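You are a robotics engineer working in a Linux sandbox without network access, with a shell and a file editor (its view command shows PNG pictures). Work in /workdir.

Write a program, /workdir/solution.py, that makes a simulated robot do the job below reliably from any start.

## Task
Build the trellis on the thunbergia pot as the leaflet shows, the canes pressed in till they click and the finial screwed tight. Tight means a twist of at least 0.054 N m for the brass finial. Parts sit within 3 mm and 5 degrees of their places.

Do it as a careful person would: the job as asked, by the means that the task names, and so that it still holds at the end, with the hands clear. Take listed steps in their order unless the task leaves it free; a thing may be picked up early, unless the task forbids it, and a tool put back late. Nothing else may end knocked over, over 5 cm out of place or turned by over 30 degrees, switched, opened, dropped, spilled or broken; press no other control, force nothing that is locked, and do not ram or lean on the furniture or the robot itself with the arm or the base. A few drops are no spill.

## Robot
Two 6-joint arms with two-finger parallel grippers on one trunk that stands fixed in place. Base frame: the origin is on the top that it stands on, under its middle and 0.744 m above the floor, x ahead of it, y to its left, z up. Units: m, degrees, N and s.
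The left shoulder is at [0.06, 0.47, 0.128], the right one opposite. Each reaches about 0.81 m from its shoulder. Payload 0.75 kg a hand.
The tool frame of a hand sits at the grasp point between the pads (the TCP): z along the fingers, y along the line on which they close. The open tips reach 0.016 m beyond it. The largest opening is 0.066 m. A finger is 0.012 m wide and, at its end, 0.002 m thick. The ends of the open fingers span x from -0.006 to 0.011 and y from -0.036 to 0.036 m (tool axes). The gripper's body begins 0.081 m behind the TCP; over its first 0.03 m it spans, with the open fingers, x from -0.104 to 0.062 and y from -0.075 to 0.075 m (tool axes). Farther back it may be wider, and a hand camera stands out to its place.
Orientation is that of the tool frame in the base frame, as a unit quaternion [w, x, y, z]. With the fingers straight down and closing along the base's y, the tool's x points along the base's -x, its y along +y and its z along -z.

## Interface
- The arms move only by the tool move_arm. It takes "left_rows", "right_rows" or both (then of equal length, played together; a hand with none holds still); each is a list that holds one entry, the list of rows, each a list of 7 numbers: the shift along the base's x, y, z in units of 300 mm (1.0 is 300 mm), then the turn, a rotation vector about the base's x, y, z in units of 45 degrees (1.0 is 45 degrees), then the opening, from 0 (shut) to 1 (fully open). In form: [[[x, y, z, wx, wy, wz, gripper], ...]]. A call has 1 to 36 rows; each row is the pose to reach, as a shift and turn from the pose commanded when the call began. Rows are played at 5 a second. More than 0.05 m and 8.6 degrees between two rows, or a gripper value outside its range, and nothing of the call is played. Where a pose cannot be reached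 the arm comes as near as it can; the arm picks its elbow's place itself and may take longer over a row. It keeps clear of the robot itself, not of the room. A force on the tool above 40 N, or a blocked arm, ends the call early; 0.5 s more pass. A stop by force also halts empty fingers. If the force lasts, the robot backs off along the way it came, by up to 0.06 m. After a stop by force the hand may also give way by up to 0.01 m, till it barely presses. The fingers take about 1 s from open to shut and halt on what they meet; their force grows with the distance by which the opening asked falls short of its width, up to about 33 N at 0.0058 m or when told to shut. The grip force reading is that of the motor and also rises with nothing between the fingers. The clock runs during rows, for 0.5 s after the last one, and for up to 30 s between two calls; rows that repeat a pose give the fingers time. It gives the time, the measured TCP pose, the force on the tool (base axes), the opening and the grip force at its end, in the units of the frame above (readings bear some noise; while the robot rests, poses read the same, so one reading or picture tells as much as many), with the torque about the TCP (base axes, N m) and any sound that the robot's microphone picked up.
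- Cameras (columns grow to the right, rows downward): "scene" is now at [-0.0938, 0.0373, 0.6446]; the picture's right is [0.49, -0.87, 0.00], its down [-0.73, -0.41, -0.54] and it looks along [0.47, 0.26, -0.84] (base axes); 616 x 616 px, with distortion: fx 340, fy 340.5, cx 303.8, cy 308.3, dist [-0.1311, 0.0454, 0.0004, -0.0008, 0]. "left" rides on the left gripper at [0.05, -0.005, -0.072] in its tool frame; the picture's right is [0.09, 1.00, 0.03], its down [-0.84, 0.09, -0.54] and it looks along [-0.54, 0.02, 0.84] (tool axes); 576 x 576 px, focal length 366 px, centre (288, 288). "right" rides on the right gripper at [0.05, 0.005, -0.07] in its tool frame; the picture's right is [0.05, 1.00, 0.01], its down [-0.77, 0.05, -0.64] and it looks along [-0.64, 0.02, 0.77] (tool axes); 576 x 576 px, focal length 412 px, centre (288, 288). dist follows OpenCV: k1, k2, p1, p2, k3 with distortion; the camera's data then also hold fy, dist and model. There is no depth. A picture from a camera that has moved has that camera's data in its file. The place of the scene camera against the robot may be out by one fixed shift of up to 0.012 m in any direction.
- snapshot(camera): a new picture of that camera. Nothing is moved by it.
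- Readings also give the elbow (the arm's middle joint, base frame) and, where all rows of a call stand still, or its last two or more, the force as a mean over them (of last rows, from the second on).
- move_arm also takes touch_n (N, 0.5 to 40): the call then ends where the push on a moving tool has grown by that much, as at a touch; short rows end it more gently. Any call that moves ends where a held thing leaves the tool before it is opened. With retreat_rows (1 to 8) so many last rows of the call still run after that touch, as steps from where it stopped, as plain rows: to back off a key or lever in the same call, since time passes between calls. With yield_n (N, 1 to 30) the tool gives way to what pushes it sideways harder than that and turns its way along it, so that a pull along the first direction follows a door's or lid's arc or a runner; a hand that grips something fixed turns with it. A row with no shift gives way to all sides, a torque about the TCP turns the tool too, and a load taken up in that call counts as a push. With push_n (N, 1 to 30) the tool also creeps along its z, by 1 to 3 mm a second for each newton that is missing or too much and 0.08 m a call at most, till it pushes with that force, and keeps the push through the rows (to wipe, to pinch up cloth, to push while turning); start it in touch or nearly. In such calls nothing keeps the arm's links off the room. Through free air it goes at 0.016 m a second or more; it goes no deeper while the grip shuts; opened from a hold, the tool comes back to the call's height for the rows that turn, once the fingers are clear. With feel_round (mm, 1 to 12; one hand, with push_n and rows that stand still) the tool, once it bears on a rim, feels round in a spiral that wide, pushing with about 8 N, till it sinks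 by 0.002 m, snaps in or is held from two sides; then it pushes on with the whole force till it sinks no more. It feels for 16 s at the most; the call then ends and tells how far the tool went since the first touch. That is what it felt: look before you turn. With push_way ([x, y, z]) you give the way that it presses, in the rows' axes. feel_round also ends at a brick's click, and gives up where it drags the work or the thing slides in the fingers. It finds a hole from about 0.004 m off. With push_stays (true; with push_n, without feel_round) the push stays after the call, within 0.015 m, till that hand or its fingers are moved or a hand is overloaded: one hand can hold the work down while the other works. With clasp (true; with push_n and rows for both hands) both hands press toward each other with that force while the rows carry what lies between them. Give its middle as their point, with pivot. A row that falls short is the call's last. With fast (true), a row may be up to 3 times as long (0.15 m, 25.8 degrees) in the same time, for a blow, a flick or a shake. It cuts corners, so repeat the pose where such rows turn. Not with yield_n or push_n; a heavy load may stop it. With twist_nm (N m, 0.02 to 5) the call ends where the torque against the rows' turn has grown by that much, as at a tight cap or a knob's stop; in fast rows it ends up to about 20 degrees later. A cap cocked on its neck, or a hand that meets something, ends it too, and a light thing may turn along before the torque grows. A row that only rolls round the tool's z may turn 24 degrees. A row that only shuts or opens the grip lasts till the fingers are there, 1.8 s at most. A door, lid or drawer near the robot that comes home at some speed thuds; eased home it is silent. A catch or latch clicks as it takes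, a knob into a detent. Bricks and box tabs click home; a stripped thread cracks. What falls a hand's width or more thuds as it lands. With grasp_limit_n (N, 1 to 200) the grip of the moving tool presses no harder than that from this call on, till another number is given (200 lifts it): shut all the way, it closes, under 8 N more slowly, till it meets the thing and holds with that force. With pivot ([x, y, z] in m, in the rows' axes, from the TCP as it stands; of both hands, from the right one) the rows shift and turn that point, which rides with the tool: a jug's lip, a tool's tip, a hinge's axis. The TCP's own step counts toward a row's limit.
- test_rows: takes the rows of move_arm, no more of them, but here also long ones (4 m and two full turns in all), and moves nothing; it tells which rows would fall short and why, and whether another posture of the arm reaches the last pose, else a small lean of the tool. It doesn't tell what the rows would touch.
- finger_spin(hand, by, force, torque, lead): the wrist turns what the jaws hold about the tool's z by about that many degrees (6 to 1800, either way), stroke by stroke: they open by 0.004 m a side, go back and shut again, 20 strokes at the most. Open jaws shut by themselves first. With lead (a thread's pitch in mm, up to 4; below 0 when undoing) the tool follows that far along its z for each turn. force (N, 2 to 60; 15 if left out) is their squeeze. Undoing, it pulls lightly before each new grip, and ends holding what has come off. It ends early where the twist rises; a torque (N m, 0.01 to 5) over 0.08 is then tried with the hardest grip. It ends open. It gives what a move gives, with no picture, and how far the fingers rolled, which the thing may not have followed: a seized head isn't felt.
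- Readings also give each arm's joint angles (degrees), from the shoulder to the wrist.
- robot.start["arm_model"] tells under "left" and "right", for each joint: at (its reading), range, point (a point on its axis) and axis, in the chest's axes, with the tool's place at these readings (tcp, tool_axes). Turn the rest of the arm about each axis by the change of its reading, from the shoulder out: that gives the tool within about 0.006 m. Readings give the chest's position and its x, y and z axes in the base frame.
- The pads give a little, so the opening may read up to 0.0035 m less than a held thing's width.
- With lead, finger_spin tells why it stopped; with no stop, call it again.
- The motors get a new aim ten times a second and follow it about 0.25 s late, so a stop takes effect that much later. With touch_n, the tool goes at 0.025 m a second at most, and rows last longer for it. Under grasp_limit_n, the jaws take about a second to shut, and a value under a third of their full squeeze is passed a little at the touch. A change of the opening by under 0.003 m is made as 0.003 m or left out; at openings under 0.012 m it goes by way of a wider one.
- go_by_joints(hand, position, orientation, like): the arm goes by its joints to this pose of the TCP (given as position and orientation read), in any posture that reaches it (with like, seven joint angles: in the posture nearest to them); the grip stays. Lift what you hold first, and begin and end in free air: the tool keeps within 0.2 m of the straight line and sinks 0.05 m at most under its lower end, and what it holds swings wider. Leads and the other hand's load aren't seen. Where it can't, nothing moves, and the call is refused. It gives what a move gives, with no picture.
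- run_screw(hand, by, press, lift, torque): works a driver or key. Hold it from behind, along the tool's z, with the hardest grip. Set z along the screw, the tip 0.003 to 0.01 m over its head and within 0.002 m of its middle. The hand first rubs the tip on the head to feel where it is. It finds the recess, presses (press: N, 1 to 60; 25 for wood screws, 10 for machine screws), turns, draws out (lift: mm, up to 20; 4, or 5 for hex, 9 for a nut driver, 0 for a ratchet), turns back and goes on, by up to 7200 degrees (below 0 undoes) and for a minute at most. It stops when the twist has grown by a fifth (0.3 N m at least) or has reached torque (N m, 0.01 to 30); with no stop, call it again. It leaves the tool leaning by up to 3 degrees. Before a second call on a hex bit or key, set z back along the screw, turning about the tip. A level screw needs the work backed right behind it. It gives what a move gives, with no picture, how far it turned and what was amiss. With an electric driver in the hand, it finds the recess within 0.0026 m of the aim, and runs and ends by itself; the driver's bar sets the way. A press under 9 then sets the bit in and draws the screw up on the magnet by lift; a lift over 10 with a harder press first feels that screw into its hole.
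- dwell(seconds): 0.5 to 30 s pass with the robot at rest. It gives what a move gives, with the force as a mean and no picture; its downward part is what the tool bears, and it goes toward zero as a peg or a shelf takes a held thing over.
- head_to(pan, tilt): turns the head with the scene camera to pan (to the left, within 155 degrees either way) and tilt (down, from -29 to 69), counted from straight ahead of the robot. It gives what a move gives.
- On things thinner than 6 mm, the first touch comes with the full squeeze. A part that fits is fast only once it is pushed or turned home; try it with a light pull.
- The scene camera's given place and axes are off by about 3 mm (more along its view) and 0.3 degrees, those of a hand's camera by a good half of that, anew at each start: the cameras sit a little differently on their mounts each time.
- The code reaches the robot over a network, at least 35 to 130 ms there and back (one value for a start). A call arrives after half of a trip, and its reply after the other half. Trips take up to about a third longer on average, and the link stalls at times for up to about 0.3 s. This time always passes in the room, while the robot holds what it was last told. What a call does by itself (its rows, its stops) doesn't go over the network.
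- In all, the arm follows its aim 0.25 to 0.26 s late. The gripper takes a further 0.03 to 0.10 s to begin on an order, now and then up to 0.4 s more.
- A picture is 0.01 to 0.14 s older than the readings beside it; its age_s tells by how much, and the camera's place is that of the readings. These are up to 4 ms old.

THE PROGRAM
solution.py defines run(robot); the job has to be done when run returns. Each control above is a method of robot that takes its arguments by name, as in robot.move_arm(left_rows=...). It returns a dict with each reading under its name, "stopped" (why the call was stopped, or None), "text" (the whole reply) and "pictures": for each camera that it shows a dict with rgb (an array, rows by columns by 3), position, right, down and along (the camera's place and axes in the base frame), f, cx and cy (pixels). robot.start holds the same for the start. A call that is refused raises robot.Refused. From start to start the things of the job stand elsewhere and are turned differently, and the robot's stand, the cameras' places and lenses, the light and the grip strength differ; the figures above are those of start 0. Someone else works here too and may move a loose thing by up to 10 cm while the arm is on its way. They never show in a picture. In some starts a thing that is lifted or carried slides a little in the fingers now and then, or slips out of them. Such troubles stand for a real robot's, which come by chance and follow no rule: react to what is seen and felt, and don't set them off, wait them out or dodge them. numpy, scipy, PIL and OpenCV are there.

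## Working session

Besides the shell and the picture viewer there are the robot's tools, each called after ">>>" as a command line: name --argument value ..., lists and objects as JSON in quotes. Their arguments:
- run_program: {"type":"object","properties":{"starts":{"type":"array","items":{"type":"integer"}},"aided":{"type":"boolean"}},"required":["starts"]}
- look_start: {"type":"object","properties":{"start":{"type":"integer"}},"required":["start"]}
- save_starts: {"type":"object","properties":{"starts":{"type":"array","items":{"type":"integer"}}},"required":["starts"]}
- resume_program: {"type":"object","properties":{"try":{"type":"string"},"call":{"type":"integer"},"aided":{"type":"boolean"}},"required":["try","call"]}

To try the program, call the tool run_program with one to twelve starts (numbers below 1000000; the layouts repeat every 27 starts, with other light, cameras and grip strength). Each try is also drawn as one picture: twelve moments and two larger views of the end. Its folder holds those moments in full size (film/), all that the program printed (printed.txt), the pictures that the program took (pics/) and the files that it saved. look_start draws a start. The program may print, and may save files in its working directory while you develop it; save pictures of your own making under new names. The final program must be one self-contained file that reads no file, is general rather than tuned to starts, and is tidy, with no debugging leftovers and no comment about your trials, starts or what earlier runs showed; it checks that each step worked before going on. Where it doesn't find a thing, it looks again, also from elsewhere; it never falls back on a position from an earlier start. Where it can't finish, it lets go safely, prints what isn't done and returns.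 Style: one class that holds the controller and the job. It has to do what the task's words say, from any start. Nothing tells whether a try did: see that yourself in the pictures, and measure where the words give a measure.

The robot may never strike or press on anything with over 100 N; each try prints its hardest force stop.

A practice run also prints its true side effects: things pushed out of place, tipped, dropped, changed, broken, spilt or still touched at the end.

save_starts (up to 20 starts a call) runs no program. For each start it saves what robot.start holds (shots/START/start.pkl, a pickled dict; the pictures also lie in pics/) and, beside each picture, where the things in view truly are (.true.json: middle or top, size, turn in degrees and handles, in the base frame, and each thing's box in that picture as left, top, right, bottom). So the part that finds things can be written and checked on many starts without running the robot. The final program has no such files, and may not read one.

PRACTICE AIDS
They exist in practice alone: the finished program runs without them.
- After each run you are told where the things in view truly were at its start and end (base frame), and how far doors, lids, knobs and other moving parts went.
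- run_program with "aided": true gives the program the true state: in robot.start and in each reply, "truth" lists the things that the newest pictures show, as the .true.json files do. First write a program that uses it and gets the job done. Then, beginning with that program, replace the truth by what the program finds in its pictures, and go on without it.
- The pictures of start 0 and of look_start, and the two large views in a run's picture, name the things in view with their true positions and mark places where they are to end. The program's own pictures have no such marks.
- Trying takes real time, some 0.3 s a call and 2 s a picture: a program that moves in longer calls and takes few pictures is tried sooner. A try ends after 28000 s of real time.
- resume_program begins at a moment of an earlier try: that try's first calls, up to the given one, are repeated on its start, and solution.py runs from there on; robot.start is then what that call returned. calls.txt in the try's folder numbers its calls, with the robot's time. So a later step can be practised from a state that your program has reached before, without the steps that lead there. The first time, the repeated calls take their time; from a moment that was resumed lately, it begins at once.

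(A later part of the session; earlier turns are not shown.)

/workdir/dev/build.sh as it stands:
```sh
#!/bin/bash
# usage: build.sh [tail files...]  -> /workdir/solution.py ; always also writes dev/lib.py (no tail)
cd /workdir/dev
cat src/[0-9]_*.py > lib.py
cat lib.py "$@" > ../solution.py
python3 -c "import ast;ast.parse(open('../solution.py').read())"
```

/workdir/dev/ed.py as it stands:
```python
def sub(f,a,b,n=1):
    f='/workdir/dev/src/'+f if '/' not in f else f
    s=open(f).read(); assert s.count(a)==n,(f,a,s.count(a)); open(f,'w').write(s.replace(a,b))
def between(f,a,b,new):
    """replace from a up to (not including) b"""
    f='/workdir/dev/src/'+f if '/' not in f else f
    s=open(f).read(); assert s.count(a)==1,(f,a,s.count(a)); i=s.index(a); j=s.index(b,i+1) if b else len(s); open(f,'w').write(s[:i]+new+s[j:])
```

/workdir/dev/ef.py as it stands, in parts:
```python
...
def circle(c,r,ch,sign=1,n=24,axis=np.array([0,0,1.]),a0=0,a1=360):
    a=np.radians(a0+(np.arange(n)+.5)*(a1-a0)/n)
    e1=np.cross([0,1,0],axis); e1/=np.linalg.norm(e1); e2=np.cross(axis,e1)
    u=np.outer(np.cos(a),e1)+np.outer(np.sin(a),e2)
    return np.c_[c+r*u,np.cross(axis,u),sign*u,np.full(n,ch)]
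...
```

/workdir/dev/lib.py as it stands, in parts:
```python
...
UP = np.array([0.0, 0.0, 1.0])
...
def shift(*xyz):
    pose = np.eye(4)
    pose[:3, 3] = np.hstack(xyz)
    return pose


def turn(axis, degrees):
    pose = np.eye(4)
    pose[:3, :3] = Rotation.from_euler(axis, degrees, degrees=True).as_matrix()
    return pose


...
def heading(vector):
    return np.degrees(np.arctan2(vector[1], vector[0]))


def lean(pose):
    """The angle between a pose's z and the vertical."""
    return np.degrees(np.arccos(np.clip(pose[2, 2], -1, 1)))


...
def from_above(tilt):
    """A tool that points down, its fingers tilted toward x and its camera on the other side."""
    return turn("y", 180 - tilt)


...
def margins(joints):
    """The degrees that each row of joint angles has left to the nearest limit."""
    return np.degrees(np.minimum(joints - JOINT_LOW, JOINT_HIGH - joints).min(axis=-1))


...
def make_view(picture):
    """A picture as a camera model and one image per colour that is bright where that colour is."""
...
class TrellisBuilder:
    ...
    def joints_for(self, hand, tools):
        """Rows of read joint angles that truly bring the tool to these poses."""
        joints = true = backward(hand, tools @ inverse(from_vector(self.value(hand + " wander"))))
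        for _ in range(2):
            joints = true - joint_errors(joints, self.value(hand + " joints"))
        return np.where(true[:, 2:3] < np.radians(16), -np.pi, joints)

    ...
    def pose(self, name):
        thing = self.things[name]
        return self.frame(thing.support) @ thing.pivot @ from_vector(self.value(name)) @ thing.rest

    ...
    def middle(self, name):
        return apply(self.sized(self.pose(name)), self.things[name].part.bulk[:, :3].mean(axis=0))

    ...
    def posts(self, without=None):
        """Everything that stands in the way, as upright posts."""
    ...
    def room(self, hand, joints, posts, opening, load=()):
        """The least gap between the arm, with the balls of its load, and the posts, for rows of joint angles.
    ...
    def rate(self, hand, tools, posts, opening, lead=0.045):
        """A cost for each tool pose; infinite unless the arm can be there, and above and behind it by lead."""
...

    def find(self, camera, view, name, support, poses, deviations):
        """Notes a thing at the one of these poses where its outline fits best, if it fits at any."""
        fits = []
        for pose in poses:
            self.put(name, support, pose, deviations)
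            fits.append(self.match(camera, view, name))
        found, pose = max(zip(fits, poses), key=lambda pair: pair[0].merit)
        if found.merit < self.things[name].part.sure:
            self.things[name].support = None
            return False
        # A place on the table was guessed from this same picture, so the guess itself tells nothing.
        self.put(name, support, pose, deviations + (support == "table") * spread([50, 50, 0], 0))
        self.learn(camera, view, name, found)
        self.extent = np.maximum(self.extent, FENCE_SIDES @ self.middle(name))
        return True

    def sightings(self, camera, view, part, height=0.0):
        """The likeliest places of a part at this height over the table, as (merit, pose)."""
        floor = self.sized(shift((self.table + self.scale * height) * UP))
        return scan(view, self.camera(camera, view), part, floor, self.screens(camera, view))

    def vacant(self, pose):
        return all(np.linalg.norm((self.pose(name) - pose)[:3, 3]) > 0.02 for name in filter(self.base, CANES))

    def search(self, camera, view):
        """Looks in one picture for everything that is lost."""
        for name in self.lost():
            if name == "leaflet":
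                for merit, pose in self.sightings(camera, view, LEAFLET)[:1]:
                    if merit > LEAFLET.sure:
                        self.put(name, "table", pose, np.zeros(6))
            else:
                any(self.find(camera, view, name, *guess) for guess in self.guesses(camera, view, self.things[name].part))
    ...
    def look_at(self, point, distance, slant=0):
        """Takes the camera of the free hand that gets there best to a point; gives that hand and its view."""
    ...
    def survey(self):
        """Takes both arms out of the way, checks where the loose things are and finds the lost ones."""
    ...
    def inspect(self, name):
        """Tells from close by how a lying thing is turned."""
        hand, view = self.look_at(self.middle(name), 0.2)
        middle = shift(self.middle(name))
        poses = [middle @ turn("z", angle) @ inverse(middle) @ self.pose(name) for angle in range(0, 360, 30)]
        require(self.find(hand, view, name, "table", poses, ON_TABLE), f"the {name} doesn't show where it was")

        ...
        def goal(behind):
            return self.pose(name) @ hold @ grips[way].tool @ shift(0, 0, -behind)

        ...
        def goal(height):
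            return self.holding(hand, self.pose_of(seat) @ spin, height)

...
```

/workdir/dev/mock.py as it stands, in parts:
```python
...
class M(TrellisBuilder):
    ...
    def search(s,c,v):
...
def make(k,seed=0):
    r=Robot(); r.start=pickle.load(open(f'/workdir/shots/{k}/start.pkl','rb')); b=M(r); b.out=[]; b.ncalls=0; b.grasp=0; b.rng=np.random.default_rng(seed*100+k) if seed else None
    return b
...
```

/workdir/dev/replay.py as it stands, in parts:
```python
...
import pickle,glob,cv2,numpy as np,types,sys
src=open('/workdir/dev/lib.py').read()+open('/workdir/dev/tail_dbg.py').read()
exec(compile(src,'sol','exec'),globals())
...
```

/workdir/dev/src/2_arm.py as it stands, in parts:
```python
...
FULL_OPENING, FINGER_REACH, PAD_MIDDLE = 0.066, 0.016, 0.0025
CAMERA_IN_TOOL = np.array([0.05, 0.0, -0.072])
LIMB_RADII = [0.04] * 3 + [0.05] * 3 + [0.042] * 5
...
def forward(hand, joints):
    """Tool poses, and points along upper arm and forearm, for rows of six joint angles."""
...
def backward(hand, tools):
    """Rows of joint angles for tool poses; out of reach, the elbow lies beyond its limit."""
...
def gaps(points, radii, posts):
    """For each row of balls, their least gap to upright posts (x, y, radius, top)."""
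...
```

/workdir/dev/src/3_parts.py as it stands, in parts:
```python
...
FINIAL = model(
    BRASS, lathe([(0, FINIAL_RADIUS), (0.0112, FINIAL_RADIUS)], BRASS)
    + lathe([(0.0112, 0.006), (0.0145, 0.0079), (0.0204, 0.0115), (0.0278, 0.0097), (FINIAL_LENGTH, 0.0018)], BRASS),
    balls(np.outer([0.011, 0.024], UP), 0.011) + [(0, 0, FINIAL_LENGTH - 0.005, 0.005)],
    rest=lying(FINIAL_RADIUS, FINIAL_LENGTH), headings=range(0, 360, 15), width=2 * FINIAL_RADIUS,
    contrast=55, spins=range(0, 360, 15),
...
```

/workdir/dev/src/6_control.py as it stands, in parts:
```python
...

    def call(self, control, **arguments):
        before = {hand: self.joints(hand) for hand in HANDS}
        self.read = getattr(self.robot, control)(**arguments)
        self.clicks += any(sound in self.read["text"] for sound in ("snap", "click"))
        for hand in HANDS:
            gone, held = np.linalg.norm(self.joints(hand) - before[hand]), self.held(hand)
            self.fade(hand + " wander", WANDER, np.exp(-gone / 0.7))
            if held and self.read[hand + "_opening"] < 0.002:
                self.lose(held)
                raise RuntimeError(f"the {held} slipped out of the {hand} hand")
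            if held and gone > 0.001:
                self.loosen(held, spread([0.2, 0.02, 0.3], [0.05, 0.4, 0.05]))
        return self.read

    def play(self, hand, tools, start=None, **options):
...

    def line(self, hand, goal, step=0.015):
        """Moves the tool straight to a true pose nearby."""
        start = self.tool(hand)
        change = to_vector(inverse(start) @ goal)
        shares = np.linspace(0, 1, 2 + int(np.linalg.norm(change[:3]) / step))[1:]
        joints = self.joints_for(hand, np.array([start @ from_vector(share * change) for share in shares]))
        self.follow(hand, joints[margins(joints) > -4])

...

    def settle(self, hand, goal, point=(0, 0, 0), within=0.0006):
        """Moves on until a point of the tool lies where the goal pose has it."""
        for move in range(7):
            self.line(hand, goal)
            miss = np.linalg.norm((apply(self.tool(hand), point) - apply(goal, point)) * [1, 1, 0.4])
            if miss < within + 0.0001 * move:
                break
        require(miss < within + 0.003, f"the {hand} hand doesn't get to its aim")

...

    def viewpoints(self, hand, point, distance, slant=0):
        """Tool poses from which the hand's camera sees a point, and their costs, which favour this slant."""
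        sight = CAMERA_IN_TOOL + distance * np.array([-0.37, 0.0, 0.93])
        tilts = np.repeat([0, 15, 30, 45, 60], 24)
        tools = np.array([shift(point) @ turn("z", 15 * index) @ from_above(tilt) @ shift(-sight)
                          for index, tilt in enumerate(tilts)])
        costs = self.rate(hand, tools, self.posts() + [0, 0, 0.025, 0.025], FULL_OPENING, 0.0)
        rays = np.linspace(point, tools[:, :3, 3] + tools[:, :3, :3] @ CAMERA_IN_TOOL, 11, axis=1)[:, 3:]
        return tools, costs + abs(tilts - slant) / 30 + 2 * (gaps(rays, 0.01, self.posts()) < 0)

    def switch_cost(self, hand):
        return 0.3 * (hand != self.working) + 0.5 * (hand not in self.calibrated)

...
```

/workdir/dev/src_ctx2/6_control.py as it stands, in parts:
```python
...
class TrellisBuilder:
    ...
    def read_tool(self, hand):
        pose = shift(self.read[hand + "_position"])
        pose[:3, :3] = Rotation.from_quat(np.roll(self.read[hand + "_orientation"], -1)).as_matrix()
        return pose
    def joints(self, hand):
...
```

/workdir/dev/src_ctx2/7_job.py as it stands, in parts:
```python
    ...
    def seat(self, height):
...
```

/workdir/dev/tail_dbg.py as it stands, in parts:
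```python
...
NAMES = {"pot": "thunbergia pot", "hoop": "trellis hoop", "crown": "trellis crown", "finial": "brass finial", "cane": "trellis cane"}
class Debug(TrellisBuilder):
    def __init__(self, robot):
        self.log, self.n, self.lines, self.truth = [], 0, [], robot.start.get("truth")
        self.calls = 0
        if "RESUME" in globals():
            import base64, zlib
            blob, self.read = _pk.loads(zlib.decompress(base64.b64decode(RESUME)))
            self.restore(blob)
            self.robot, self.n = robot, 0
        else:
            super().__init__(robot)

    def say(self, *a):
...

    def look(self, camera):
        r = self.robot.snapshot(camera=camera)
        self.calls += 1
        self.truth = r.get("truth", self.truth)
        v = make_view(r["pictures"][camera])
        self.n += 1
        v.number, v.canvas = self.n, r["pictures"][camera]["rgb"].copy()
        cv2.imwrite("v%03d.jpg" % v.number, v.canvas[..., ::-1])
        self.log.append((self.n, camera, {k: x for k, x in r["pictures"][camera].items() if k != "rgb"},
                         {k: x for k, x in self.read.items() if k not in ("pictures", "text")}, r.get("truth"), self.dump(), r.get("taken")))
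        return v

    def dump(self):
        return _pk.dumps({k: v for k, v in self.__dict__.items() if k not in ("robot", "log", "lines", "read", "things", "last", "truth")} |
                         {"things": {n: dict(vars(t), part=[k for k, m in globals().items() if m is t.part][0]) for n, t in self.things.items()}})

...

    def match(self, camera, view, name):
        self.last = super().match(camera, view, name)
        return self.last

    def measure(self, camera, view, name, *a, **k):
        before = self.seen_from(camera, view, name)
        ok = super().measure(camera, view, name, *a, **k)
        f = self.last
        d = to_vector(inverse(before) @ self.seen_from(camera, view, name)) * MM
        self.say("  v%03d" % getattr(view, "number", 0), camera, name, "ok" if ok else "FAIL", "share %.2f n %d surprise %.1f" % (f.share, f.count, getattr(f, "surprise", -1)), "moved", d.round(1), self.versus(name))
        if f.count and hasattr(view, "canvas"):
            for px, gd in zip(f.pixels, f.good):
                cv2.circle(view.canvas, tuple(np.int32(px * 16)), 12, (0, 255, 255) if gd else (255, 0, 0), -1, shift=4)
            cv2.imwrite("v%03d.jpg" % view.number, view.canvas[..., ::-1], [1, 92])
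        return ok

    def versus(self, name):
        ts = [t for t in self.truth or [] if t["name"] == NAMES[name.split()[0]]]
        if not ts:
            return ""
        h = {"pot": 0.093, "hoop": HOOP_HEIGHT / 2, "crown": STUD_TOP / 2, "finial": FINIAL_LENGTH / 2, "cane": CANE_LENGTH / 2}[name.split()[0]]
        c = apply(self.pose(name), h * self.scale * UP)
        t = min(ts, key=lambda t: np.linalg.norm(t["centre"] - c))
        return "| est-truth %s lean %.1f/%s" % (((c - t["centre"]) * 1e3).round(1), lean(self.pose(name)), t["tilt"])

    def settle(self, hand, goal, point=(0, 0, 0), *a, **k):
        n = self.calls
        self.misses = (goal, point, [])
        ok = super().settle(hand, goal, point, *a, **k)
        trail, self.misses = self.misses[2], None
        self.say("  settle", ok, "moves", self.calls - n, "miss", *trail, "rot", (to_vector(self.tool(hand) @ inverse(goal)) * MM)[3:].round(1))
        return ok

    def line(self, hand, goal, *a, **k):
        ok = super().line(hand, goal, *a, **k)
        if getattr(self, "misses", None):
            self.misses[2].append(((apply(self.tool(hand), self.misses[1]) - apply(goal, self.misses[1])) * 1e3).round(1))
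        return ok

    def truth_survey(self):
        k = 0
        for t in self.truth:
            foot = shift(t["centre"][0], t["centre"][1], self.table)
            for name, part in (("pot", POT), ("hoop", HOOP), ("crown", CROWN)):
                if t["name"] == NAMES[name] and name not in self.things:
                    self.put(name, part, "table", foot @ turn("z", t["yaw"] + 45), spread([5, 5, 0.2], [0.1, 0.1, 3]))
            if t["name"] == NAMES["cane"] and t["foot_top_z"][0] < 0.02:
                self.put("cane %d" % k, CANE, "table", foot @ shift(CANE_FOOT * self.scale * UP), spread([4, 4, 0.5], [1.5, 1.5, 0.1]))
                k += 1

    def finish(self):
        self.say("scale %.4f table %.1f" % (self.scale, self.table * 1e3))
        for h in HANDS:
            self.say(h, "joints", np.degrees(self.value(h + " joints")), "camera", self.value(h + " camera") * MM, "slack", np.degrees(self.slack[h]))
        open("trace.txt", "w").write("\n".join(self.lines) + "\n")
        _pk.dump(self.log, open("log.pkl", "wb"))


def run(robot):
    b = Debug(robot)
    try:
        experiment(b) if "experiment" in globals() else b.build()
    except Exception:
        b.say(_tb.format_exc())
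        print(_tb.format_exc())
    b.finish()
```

```bash
cd /workdir/dev; (OMP_NUM_THREADS=1 timeout 500 python3 mock.py "range(0,27,2)" > o0.txt 2>&1 & OMP_NUM_THREADS=1 timeout 500 python3 mock.py "range(1,27,2)" > o1.txt 2>&1; wait; sort -n o0.txt o1.txt | cut -c1-330)
```

```text
0 LLLLho:L0(0.7)>0(1.2) LLLLcr:L10(0.1)>10(0.1) fi:L15(1.5)>15(1.6) fi:L48(0.9)>42(0.5) fi:L0(0.9) 15s
1 LLLLho:L0(0.9)>0(1.2) LLLLcr:L0(0.1)>0(0.3) fi:L30(1.1)>60(0.5) fi:L0(0.9) 12s
2 LLLLho:L0(0.7)>0(1.2) LLLLcr:L0(0.1)>0(0.4) own: the right arm finds no pose for its next move 19s
3 LLLLho:L0(0.8)>0(1.3) LLLLcr:L10(0.1)>10(0.2) own: the right arm finds no pose for its next move 13s
4 LLLLho:L0(0.8)>0(1.2) LLLLcr:L0(0.1)>0(0.4) own: the right arm finds no pose for its next move 13s
5 ca:R20(0.1)>20(1.0) pR20 LLRho:L0(0.9)>0(1.2) LLLRcr:L10(0.1)>10(0.3) fi:R30(1.6)>60(0.5) fi:L10(1.0) 12s
6 LLLLho:L0(1.1)>0(1.4) LLLLcr:L0(0.1)>0(0.3) [ROUTE -21 at 23/30] fi:L42(1.5)>48(0.4) fi:L0(0.9) 13s
7 LLRRho:L0(1.0)>0(1.3) LRRRcr:L10(0.1)>10(0.3) fi:R48(0.9)>42(0.6) fi:L12(0.9) 13s
8 LLLLho:L0(1.0)>0(1.3) LLLLcr:L0(0.1)>0(0.2) own: the right arm finds no pose for its next move 13s
9 LLLRho:L0(0.9)>0(1.3) LLRRcr:L20(0.1)>20(0.1) fi:R30(1.1)>60(0.5) fi:L16(0.8) 12s
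10 LLLLho:L0(0.7)>0(1.2) LLLLcr:L0(0.1)>0(0.4) fi:L15(2.2)>75(1.7) fi:L0(1.0) 12s
11 LLLLho:L0(1.0)>0(1.2) LLLLcr:L0(0.1)>0(0.3) he finial on the crown: no hand gets at the finial 22s
12 ca:R0(0.1)>0(1.2) pR10 ca:R0(0.1)>0(1.0) pR10 RRho:L0(0.8)>0(1.4) RRRRcr:L30(0.0)>30(0.4) fi:R48(1.3)>42(0.5) fi:R18(0.9) 12s
13 LLLLho:L0(0.8)>0(1.2) LLLLcr:L0(0.1)>0(0.3) [ROUTE 3 at 20/25] fi:L48(0.9)>42(0.5) fi:L0(0.8) 12s
14 LLca:R20(0.0)>20(1.1) pR20 Rho:L0(1.0)>0(1.2) LRRRcr:L10(0.1)>10(0.4) fi:L15(1.6)>75(0.3) fi:L2(1.8) 11s
15 LLRRho:L0(1.0)>0(1.2) LLRRcr:L0(0.2)>0(0.6) fi:L48(2.4)>42(0.5) fi:L0(1.6) 12s
16 LLLRho:L0(1.0)>0(1.3) LLLRcr:L0(0.1)>0(0.5) fi:L15(1.8)>75(0.5) fi:L0(1.3) 11s
17 LLLLho:L0(0.9)>0(1.2) LLLLcr:L0(0.1)>0(0.3) own: the right arm finds no pose for its next move 13s
18 LLLLho:L0(0.7)>0(1.2) LLLLcr:L0(0.2)>0(0.4) fi:L0(1.3)>90(0.7) fi:L0(1.0) 10s
19 LLRRho:L0(1.0)>0(1.3) RRLRcr:L10(0.1)>10(0.3) fi:R15(1.5)>75(0.5) fi:L8(1.0) 10s
20 LLLLho:L0(0.8)>0(1.2) LLLLcr:L20(0.1)>20(0.1) he finial on the crown: no hand gets at the finial 17s
21 LLLLho:L0(0.8)>0(1.3) LLLLcr:L10(0.1)>10(0.3) fi:L15(1.3)>75(0.3) fi:L12(1.1) 10s
22 LLLLho:L0(0.7)>0(1.2) LLLLcr:L20(0.2)>20(0.1) fi:L15(1.3)>15(1.6) fi:L48(0.9)>42(0.4) fi:L12(1.0) 12s
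23 LLRRho:L0(0.8)>0(1.2) Lca:L10(1.2)>10(0.1) pL10 LRcr:L10(0.1)>10(0.8) fi:R42(1.5)>48(0.5) fi:L14(0.7) 10s
24 ca:L10(0.0) [ROUTE 0 at 81/85]>10(0.7) pL10 LLLho:L0(1.0)>0(1.3) LLLLcr:L20(0.2)>20(0.2) own: the right arm finds no pose for its next move 10s
25 LLLLho:L0(0.8)>0(1.2) LLLLcr:L0(0.1)>0(0.3) fi:L30(1.4)>60(0.6) fi:L0(0.9) 10s
26 LLLLho:L0(0.7)>0(1.2) LLLLcr:L0(0.1)>0(0.5) fi:L30(2.5)>60(1.0) fi:L0(1.1) 10s
```

```bash
cd /workdir/dev; cat > t32.py <<'E'
from mock import *
for k in (11,20):
    b=make(k); b.search("scene", make_view(b.robot.start["pictures"]["scene"]))
    p=b.pose('finial'); print(k,b.middle('finial'),heading(p[:3,2]))
    for g in FINIAL.grips:
        for sp in (0,180):
            t=p@turn('z',sp)@shift(b.scale*g.hold)@g.tool
            if t[2,2]>.1: continue
            j=b.joints_for('left',t[None]); po=b.posts('finial')
            print('  ',g.tilt,sp,np.degrees(j[0]).round(),margins(j).round(),(b.room('left',j,po,.042)*1e3).round(1),(b.room('left',j,po[1:2],.042)*1e3).round(1),(b.room('left',j,po[2:11],.042)*1e3).round(1),b.rate('left',t[None],po,.042))
E
python3 t32.py; python3 - <<'E'
import cv2,numpy as np
ims=[cv2.resize(cv2.imread(f'/workdir/shots/{k}/pics/000_scene.png')[340:500,240:400],None,fx=3,fy=3,interpolation=cv2.INTER_CUBIC) for k in (11,20,13,16)]
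cv2.imwrite('/workdir/dev/m0.png',np.hstack(ims))
E
```

```text
11 [-0.1   0.09  0.01] -111.53984288344637
   0 0 [-180. -180. -180. -180. -180. -180.] [-204.] [-216.5] [99.] [99.] [inf]
   0 180 [-180. -180. -180. -180. -180. -180.] [-204.] [-216.5] [99.] [99.] [inf]
   48 0 [113.  51.  61.   1. 110.   1.] [13.] [-58.7] [1.6] [-58.7] [inf]
   -42 180 [ 113.   55.   56.    1.  118. -179.] [-13.] [-57.] [2.3] [-57.] [inf]
   60 0 [113.  41.  74.   1.  95.   1.] [26.] [-56.4] [6.6] [-56.4] [inf]
   -60 180 [ 113.   40.   76.    1.   94. -179.] [-13.] [-58.6] [8.2] [-58.6] [inf]
   75 0 [113.  30.  90.   0.  75.   1.] [37.] [-42.9] [18.7] [-42.9] [inf]
   -75 180 [ 113.   29.   91.    0.   75. -179.] [-13.] [-17.4] [20.2] [-17.4] [inf]
   90 0 [113.  21. 104.  -0.  55.   2.] [41.] [-43.4] [29.3] [-43.4] [inf]
   -90 180 [ 113.   20.  105.   -0.   55. -178.] [-12.] [4.4] [28.5] [13.2] [inf]
   105 0 [113.  14. 117.  -1.  34.   2.] [20.] [-9.3] [38.3] [-9.3] [inf]
   -105 180 [ 113.   13.  119.   -1.   33. -177.] [-11.] [4.1] [37.4] [33.7] [inf]
20 [-0.06  0.06  0.01] -114.6754573866313
   0 0 [-180. -180. -180. -180. -180. -180.] [-204.] [-217.5] [118.5] [118.5] [inf]
   0 180 [-180. -180. -180. -180. -180. -180.] [-204.] [-217.5] [118.5] [118.5] [inf]
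   48 0 [108.  53.  56.  -5. 112.  -7.] [11.] [-47.4] [-27.6] [-47.4] [inf]
   -42 180 [108.  57.  50.  -6. 120. 173.] [-7.] [-48.1] [-24.6] [-48.1] [inf]
   60 0 [107.  43.  70.  -4.  96.  -7.] [24.] [-59.3] [-23.3] [-59.3] [inf]
   -60 180 [107.  42.  72.  -4.  96. 173.] [-7.] [-58.3] [-23.6] [-58.3] [inf]
   75 0 [107.  32.  86.  -2.  77.  -7.] [35.] [-49.8] [-20.2] [-49.8] [inf]
   -75 180 [107.  31.  87.  -2.  76. 173.] [-7.] [-46.1] [-20.9] [-46.1] [inf]
   90 0 [106.  23. 101.   0.  57.  -9.] [43.] [-44.9] [-14.] [-44.9] [inf]
   -90 180 [105.  22. 102.   0.  56. 171.] [-5.] [-15.6] [-15.2] [-15.6] [inf]
   105 0 [104.  15. 114.   5.  36. -14.] [22.] [-38.1] [-5.4] [-38.1] [inf]
   -105 180 [104.  15. 116.   5.  35. 166.] [0.] [-6.8] [-6.8] [5.5] [inf]
```

View /workdir/dev/m0.png

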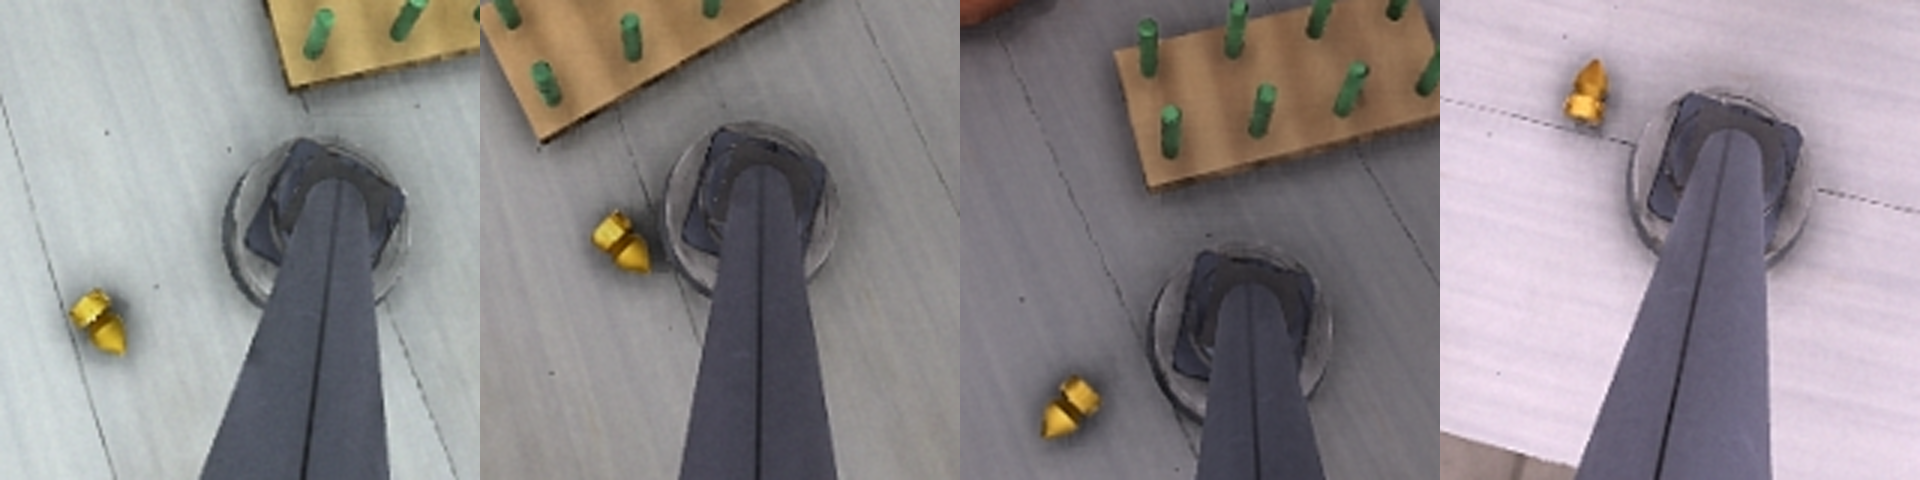

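```bash
cd /workdir/dev; cat exp9.py; cat t19.py; cat /workdir/runs/016_start0/printed.txt | head -20 | cut -c1-300; ls /workdir/runs/01[5-7]*
```

```text
def experiment(s):
    import re
    for h in HANDS: s.park(h)
    rng, out = np.random.default_rng(0), []
    hand = "left"
    start = s.read_tool(hand)
    while len(out) < 360:
        kind = len(out) % 3
        if kind < 2:
            a = np.radians(rng.uniform(-130, 20)); way = np.array([np.cos(a), np.sin(a), 0]); c = SHOULDER[hand] * [1, 1, 0]; far, near = 0.30, 0.08
        else:
            a = np.radians(rng.uniform(0, 130)); way = np.array([np.cos(a), np.sin(a), 0]); c = np.zeros(3); far, near = 0.24, 0.02
        R = turn("z", rng.uniform(0, 360)) @ from_above(rng.choice([0, 0, 15, 30, 45])) @ turn("z", rng.uniform(0, 360))
        z = rng.choice([0.02, 0.02, 0.075, 0.15])
        tools = np.array([shift(c + r * way + z * UP) @ R for r in np.linspace(far, near, 23)])
        q = backward(hand, tools)
        if (margins(q[:12]) < 0).any() or abs(np.diff(q, axis=0)).max() > 0.5: continue
        keep = np.cumprod(margins(q) > 0).astype(bool); tools, q = tools[keep], q[keep]
        lead = forward(hand, np.linspace(s.joints(hand), q[0], 8)[1:-1])[0]
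        T = np.concatenate([lead, tools])
        rows = np.c_[(T[:, :3, 3] - start[:3, 3]) / 0.3, Rotation.from_matrix(T[:, :3, :3] @ start[:3, :3].T).as_rotvec(degrees=True) / 45, np.full(len(T), 0.6)]
        try:
            text = s.robot.test_rows(left_rows=[rows.tolist()])["text"]
        except s.robot.Refused as e:
            text = "refused " + str(e)
        out.append((kind, q, text))
    _pk.dump(out, open("probe.pkl", "wb"))
from replay import *
import re
from scipy.optimize import differential_evolution
out=pickle.load(open(rundir(16)+'/probe.pkl','rb'))
bulk=hand_balls(0.04); R=np.r_[bulk[:,3],np.full(6,.04)]
def P(q):
    tools,elbow,wrist=forward('left',q)
    forearm = elbow[:, None] + np.linspace(0, 1, 6)[:, None] * (wrist - elbow)[:, None]
    return np.concatenate([bulk[:, :3] @ np.swapaxes(tools[:, :3, :3], 1, 2) + tools[:, None, :3, 3], forearm], 1)
D={0:[[],[],[]],1:[[],[],[]]}
for kind,q,t in out:
    m=re.search(r'\(row (\d+): ([^;]*);',t)
    if m and 'body' not in t: continue
    d=D[int(kind==2)]
    if not m: d[0].append(q[-1]); continue
    f=int(m.group(1))-7
    if f>0: d[1].append((q[f]+q[f-1])/2)
free,edge=P(np.array(D[0][0])),P(np.array(D[0][1])); Q=np.array(D[0][1])
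def posts(p): return np.array([[0.06+p[6],.47,p[0],p[1]],[0.06,.47,p[2],p[3]],[-0.06,.47,p[4],p[5]]])
def cost(p):
    a,b=gaps(free,R,posts(p)),gaps(edge,R,posts(p))
    return np.minimum(abs(b),0.03).sum()+(-a).clip(0,0.03).sum()
r=differential_evolution(cost,[(0.08,.16),(0,.09),(.03,.12),(.08,.3),(.03,.12),(0,.15),(-.03,.03)],seed=0,maxiter=60,popsize=10)
print(r.x*1e3,r.fun); b=gaps(edge,R,posts(r.x))*1e3
print(np.percentile(b,[0,5,25,50,75,95,100]),np.percentile(gaps(free,R,posts(r.x))*1e3,[0,5,25,50]))
print(np.c_[b,np.degrees(Q)][np.argsort(-b)[:12]].round())
edge=P(np.array(D[1][1]))
def posts2(p): return np.array([[0,0,p[0],p[1]],[p[3],p[4],p[2],0.75]])
r=differential_evolution(lambda p:np.minimum(abs(gaps(edge,R,posts2(p))),0.03).sum(),[(0.02,.1),(0,.1),(.01,.06),(-.03,.03),(-.03,.03)],seed=0,maxiter=60,popsize=10)
print(r.x*1e3, np.percentile(gaps(edge,R,posts2(r.x))*1e3,[0,5,25,50,75,95,100]))
/workdir/runs/015_start0:
calls.txt
film.png
log.pkl
printed.txt
solution.py
trace.txt
v001.jpg

/workdir/runs/016_start0:
calls.txt
film.png
log.pkl
printed.txt
probe.pkl
solution.py
trace.txt

/workdir/runs/017_start0:
calls.txt
film.png
log.pkl
printed.txt
solution.py
trace.txt
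v001.jpg
v002.jpg
v003.jpg
v004.jpg
```

```bash
cd /workdir/dev; python3 - <<'E'
from ed import *
T='/workdir/dev/tail_dbg.py'
between(T,'    def truth_survey','    def finish','''    def find(self, camera, view, name, support, poses, deviations):
        self.tried = []
        ok = super().find(camera, view, name, support, poses, deviations)
        f, self.tried = max(self.tried, key=lambda f: f.merit), None
        if support != "block" or not ok:
            self.say("  v%03d" % getattr(view, "number", 0), camera, "find", name, support, "ok" if ok else "no", "merit %.2f n %d" % (f.merit, f.count), (poses[0][:3, 3] * 1e3).round(), self.versus(name) if ok else "")
        self.draw(view, f)
        return ok

    def recover(self):
        self.say("RECOVER")
        super().recover()

    def attempt(self, step, seat):
        self.say("STEP", seat.title)
        return super().attempt(step, seat)

    def travel(self, hand, goal):
        self.say("  travel", hand, (goal[:3, 3] * 1e3).round(), "tilt %.0f" % (180 - lean(goal)), "q", np.degrees(self.joints_for(hand, goal)[0]).round())
        super().travel(hand, goal)

    def set_opening(self, hand, opening, *a, **k):
        super().set_opening(hand, opening, *a, **k)
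        self.say("  opening %.1f -> %.1f" % (opening * 1e3, self.read[hand + "_opening"] * 1e3), self.read[hand + "_gripper_force"])

    def offset(self, name, seat):
        o = super().offset(name, seat)
        if o[0] < 0.03:
            self.say("  offset", name, "%.1f %.1f %.1f" % (o[0] * 1e3, o[1] * 1e3, o[2]))
        return o

''')
between(T,'    def call(','    def look','''    def call(self, control, **arguments):
        try:
            return super().call(control, **arguments)
        finally:
            r = self.read
            self.calls += 1
            extra = [l for l in r["text"].split("\\n") if not l.startswith(("left_", "right_", "time", "chest", "head", "stopped")) and "joints allow" not in l]
            opts = {k: v for k, v in arguments.items() if not k.endswith(("rows", "way"))}
            if r["stopped"] or extra or opts:
                h = "left" if "left_rows" in arguments or arguments.get("hand") == "left" else "right"
                self.say("  call", control, opts, "STOPPED " + r["stopped"] if r["stopped"] else "", "|", " / ".join(extra)[:300], "F", r[h + "_ft_force"], "op", r[h + "_opening"])

''')
between(T,'    def match(','    def measure','''    def match(self, camera, view, name):
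        self.last = super().match(camera, view, name)
        if getattr(self, "tried", None) is not None:
            self.tried.append(self.last)
        return self.last

    def draw(self, view, f):
        if f.count and hasattr(view, "canvas"):
            for px, gd in zip(f.pixels, f.good):
                cv2.circle(view.canvas, tuple(np.int32(px * 16)), 12, (0, 255, 255) if gd else (255, 0, 0), -1, shift=4)
            cv2.imwrite("v%03d.jpg" % view.number, view.canvas[..., ::-1], [1, 85])

''')
between(T,'''        if f.count and hasattr(view, "canvas"):
            for px, gd in zip(f.pixels, f.good):
                cv2.circle(view.canvas, tuple(np.int32(px * 16)), 12, (0, 255, 255) if gd else (255, 0, 0), -1, shift=4)
            cv2.imwrite("v%03d.jpg" % view.number, view.canvas[..., ::-1], [1, 92])''','        return ok','        self.draw(view, f)\n')
sub(T,'== NAMES[name.split()[0]]]','== NAMES.get(name.split()[0])]')
between(T,'    def settle(','    def line','''    def settle(self, hand, goal, point=(0, 0, 0), *a, **k):
        self.misses = (goal, point, [])
        try:
            super().settle(hand, goal, point, *a, **k)
        finally:
            trail, self.misses = self.misses[2], None
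            self.say("  settle", *trail)

    def follow(self, hand, waypoints, *a, **k):
        rec = [hand, self.joints(hand), self.way[hand], self.slack[hand], np.array(waypoints)]
        super().follow(hand, waypoints, *a, **k)
        self.moves.append(rec + [self.joints(hand), self.way[hand], bool(getattr(self, "misses", None))])

''')
sub(T,'"last", "truth")}','"last", "truth", "moves", "tried", "next_seat")}')
sub(T,'        self.calls = 0\n','''        self.calls, self.moves, self.next_seat = 0, [], None
        global print
        def print(*a, show=print):
            self.say(*a)
            show("%d %s" % (self.calls, " ".join(map(str, a))[:260]))
''')
sub(T,'        _pk.dump(self.log','        _pk.dump(self.moves, open("moves.pkl", "wb"))\n        _pk.dump(self.log')
sub(T,'''        b.say(_tb.format_exc())
        print(_tb.format_exc())''','''        b.say(_tb.format_exc())
        print(_tb.format_exc()[-250:])''')
sub(T,'''        cv2.imwrite("v%03d.jpg" % v.number, v.canvas[..., ::-1])\n''','''        cv2.imwrite("v%03d.jpg" % v.number, v.canvas[..., ::-1], [1, 85])\n''')
between('6_control.py','    def viewpoints','    def switch_cost','''    def viewpoints(self, hand, point, distance, slant=0):
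        """Tool poses from which the hand's camera sees a point, and costs that favour this distance and slant."""
        angles, tilts, extras = np.mgrid[0:360:15, 0:61:15, 0:0.19:0.06].reshape(3, -1)
        tools = np.array([shift(point) @ turn("z", angle) @ from_above(tilt) @ shift(-CAMERA_IN_TOOL - far * SIGHT_LINE)
                          for angle, tilt, far in zip(angles, tilts, distance + extras)])
        costs = self.rate(hand, tools, self.posts() + [0, 0, 0.025, 0.025], FULL_OPENING, 0.0)
        rays = np.linspace(point, tools[:, :3, 3] + tools[:, :3, :3] @ CAMERA_IN_TOOL, 11, axis=1)[:, 3:]
        return tools, costs + abs(tilts - slant) / 30 + 12 * extras + 2 * (gaps(rays, 0.01, self.posts()) < 0)

''')
sub('2_arm.py','CAMERA_IN_TOOL = np.array([0.05, 0.0, -0.072])','CAMERA_IN_TOOL, SIGHT_LINE = np.array([0.05, 0.0, -0.072]), np.array([-0.37, 0.0, 0.93])')
E
cat > exp13.py <<'E'


def experiment(s):
    s.search("scene", make_view(s.robot.start["pictures"]["scene"]))
    s.survey()
    rng, out = np.random.default_rng(0), []
    hand = "left"
    start = s.read_tool(hand)
    while len(out) < 500:
        a = np.radians(rng.uniform(0, 150)); way = np.array([np.cos(a), np.sin(a), 0]); far, near = 0.2, 0.04
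        R = turn("z", rng.uniform(0, 360)) @ from_above(rng.choice([0, 0, 15, 30, 45])) @ turn("z", rng.uniform(0, 360))
        z = rng.choice([0.016, 0.016, 0.075])
        tools = np.array([shift(r * way + z * UP) @ R for r in np.linspace(far, near, 30)])
        q = backward(hand, tools)
        if (margins(q[:20]) < 0).any() or abs(np.diff(q, axis=0)).max() > 0.5: continue
        keep = np.cumprod(margins(q) > 0).astype(bool); tools, q = tools[keep], q[keep]
        lead = forward(hand, np.linspace(s.joints(hand), q[0], 7)[1:-1])[0]
        T = np.concatenate([lead, tools])
        rows = np.c_[(T[:, :3, 3] - start[:3, 3]) / 0.3, Rotation.from_matrix(T[:, :3, :3] @ start[:3, :3].T).as_rotvec(degrees=True) / 45, np.full(len(T), 0.6)]
        try:
            text = s.robot.test_rows(left_rows=[rows.tolist()])["text"]
        except s.robot.Refused as e:
            text = "refused " + str(e)
        out.append((q, text))
    _pk.dump(out, open("probe.pkl", "wb"))
    s.inspect("finial")
    s.look_at(np.array([0, 0, 0.05]), 0.25, 60)
    s.look_at(np.array([-0.03, 0, 0.15]), 0.3, 90)
E
./build.sh tail_dbg.py exp13.py; df -h /workdir | tail -1
```

```text
/dev/vda        252G  1.8G   80G   3% /
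```

>>> run_program --starts '[20]' --aided true

```text
start 20: the program ran to its end; ended at 65 s after 516 calls; force stops 0; side effects: none; picture: runs/023_start20/film.png
truly, at the start (base frame, m): thunbergia pot middle [0.356, 0.092, 0.088], turned 135.0 degrees; trellis hoop middle [0.372, 0.544, 0.011], turned 141.0 degrees; trellis crown middle [0.531, 0.302, 0.028], turned 142.0 degrees; trellis cane middle [0.063, 0.183, 0.045], turned 39.0 degrees; trellis cane middle [0.108, 0.145, 0.045], turned -136.0 degrees; trellis cane middle [0.153, 0.106, 0.045], turned -140.0 degrees; trellis cane middle [0.197, 0.068, 0.045], turned 17.0 degrees; trellis cane middle [0.025, 0.139, 0.045], turned -180.0 degrees; trellis cane middle [0.07, 0.1, 0.045], turned 36.0 degrees; trellis cane middle [0.114, 0.062, 0.045], turned 5.0 degrees; trellis cane middle [0.159, 0.023, 0.045], turned 132.0 degrees; brass finial middle [-0.044, 0.064, 0.008], turned -125.0 degrees; cane block middle [0.111, 0.103, 0.006], turned -131.0 degrees
truly, at the end (base frame, m): thunbergia pot middle [0.356, 0.092, 0.088], turned 135.0 degrees; trellis hoop middle [0.372, 0.544, 0.011], turned 141.0 degrees; trellis crown middle [0.531, 0.302, 0.028], turned 142.0 degrees; trellis cane middle [0.063, 0.183, 0.045], turned 39.0 degrees; trellis cane middle [0.108, 0.145, 0.045], turned -136.0 degrees; trellis cane middle [0.153, 0.106, 0.045], turned -140.0 degrees; trellis cane middle [0.197, 0.068, 0.045], turned 17.0 degrees; trellis cane middle [0.025, 0.139, 0.045], turned -180.0 degrees; trellis cane middle [0.07, 0.1, 0.045], turned 36.0 degrees; trellis cane middle [0.114, 0.062, 0.045], turned 5.0 degrees; trellis cane middle [0.159, 0.023, 0.045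], turned 132.0 degrees; brass finial middle [-0.044, 0.064, 0.008], turned -125.0 degrees; cane block middle [0.111, 0.103, 0.006], turned -131.0 degrees
```

```bash
cd /workdir/dev; grep -v "scene cane" /workdir/runs/023_start20/trace.txt | cut -c1-190; ls /workdir/runs/023_start20/; python3 vm.py 23 4 480 1 2 3 4 5 6 7
```

```text
   0    0.0   v000 scene find pot table ok merit 0.99 n 275 [351.  87.  -5.] | est-truth [-6.8 -5.8  0.1] lean 0.0/0
   0    0.0   v000 scene find block table ok merit 0.92 n 142 [102.  96.  -4.] 
   0    0.0   v000 scene find crown table ok merit 0.97 n 204 [525. 297.  -4.] | est-truth [-4.1 -2.5 -0.2] lean 0.0/0
   0    0.0   v000 scene find hoop table ok merit 0.89 n 205 [366. 540.  -4.] | est-truth [-4.2  0.8  0.3] lean 0.0/0
   0    0.0   v000 scene find finial table ok merit 0.91 n 31 [-44.  80.   8.] | est-truth [-9.3 -3.2 -0.3] lean 90.0/90
   3    9.2   v001 scene pot ok share 0.99 n 273 surprise 0.1 moved [-0.3  0.   0.4  0.  -0.  -0. ] | est-truth [-6.5 -3.9  0. ] lean 0.1/0
   3    9.2   v001 scene block ok share 1.00 n 135 surprise 0.2 moved [-0.2  0.2  0.5 -0.   0.  -0. ] 
   3    9.2   v001 scene crown ok share 0.97 n 206 surprise 0.1 moved [ 0.2  0.2 -0.3  0.   0.1  0. ] | est-truth [-5.3 -1.5 -0.4] lean 0.1/0
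   3    9.2   v001 scene hoop ok share 0.89 n 210 surprise 0.1 moved [ 0.4  0.4 -0.5 -0.   0.   0. ] | est-truth [-5.1  0.9  0.1] lean 0.1/0
   3    9.2   v001 scene finial ok share 0.97 n 33 surprise 0.1 moved [ 0.   0.1  0.1  0.6 -0.   0. ] | est-truth [-10.4  -3.1  -0.5] lean 90.0/90
   3    9.2   travel left [315. 217. 212.] tilt 30 q [ 34. -15. 114.  22.  59. -49.]
   5   45.3   v002 left pot ok share 0.96 n 255 surprise 1.9 moved [ 12.6  12.8 -13.8   2.3  -1.1   0.1] | est-truth [-6.2 -5.5 -0.3] lean 0.1/0
   5   45.3   travel left [408. 187. 153.] tilt 45 q [  21.   22.   87.   42.   83. -109.]
   7   48.8   v003 left pot ok share 0.83 n 223 surprise 1.7 moved [-1.2 -1.8  0.4  0.8  0.1 -0.3] | est-truth [-2.7 -5.8 -0.9] lean 0.1/0
   7   48.8   travel left [265. 174. 205.] tilt 30 q [ 60. -17. 119. -12.  50.  19.]
   9   53.5   v004 left pot ok share 0.98 n 219 surprise 0.7 moved [-0.4  0.8 -0.6 -0.1  0.1  0.2] | est-truth [-2.9 -5.1 -2.1] lean 0.1/0
   9   53.5   travel left [-95. 125.  94.] tilt 30 q [129.   3. 119. -39.  52.  90.]
  12   59.5   v005 left find finial table ok merit 0.78 n 46 [-43.  78.   5.] | est-truth [-6.2 -1.8 -2.6] lean 90.0/90
  12   59.5   travel left [-80. 139.  93.] tilt 60 q [142.   6. 133. -78.  62. 134.]
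  14   62.8   travel left [-84. 203. 201.] tilt 60 q [153. -22. 138. -69.  66. 108.]
  16   65.3 scale 0.9958 table -6.6
  16   65.3 left joints [-0.44 -0.07 -0.65  2.66  0.77 -0.94  0.01 -0.07  0.76] camera [-1.48  0.3  -0.57 -0.15 -0.13 -0.03] slack [0.15 0.9  0.45 0.1  0.2  0.15]
  16   65.3 right joints [0. 0. 0. 0. 0. 0. 0. 0. 0.] camera [0. 0. 0. 0. 0. 0.] slack [0.15 0.9  0.45 0.1  0.2  0.15]
calls.txt
film
film.png
log.pkl
moves.pkl
pics
printed.txt
probe.pkl
solution.py
trace.txt
v001.jpg
v002.jpg
v003.jpg
v004.jpg
v005.jpg
v006.jpg
v007.jpg
```

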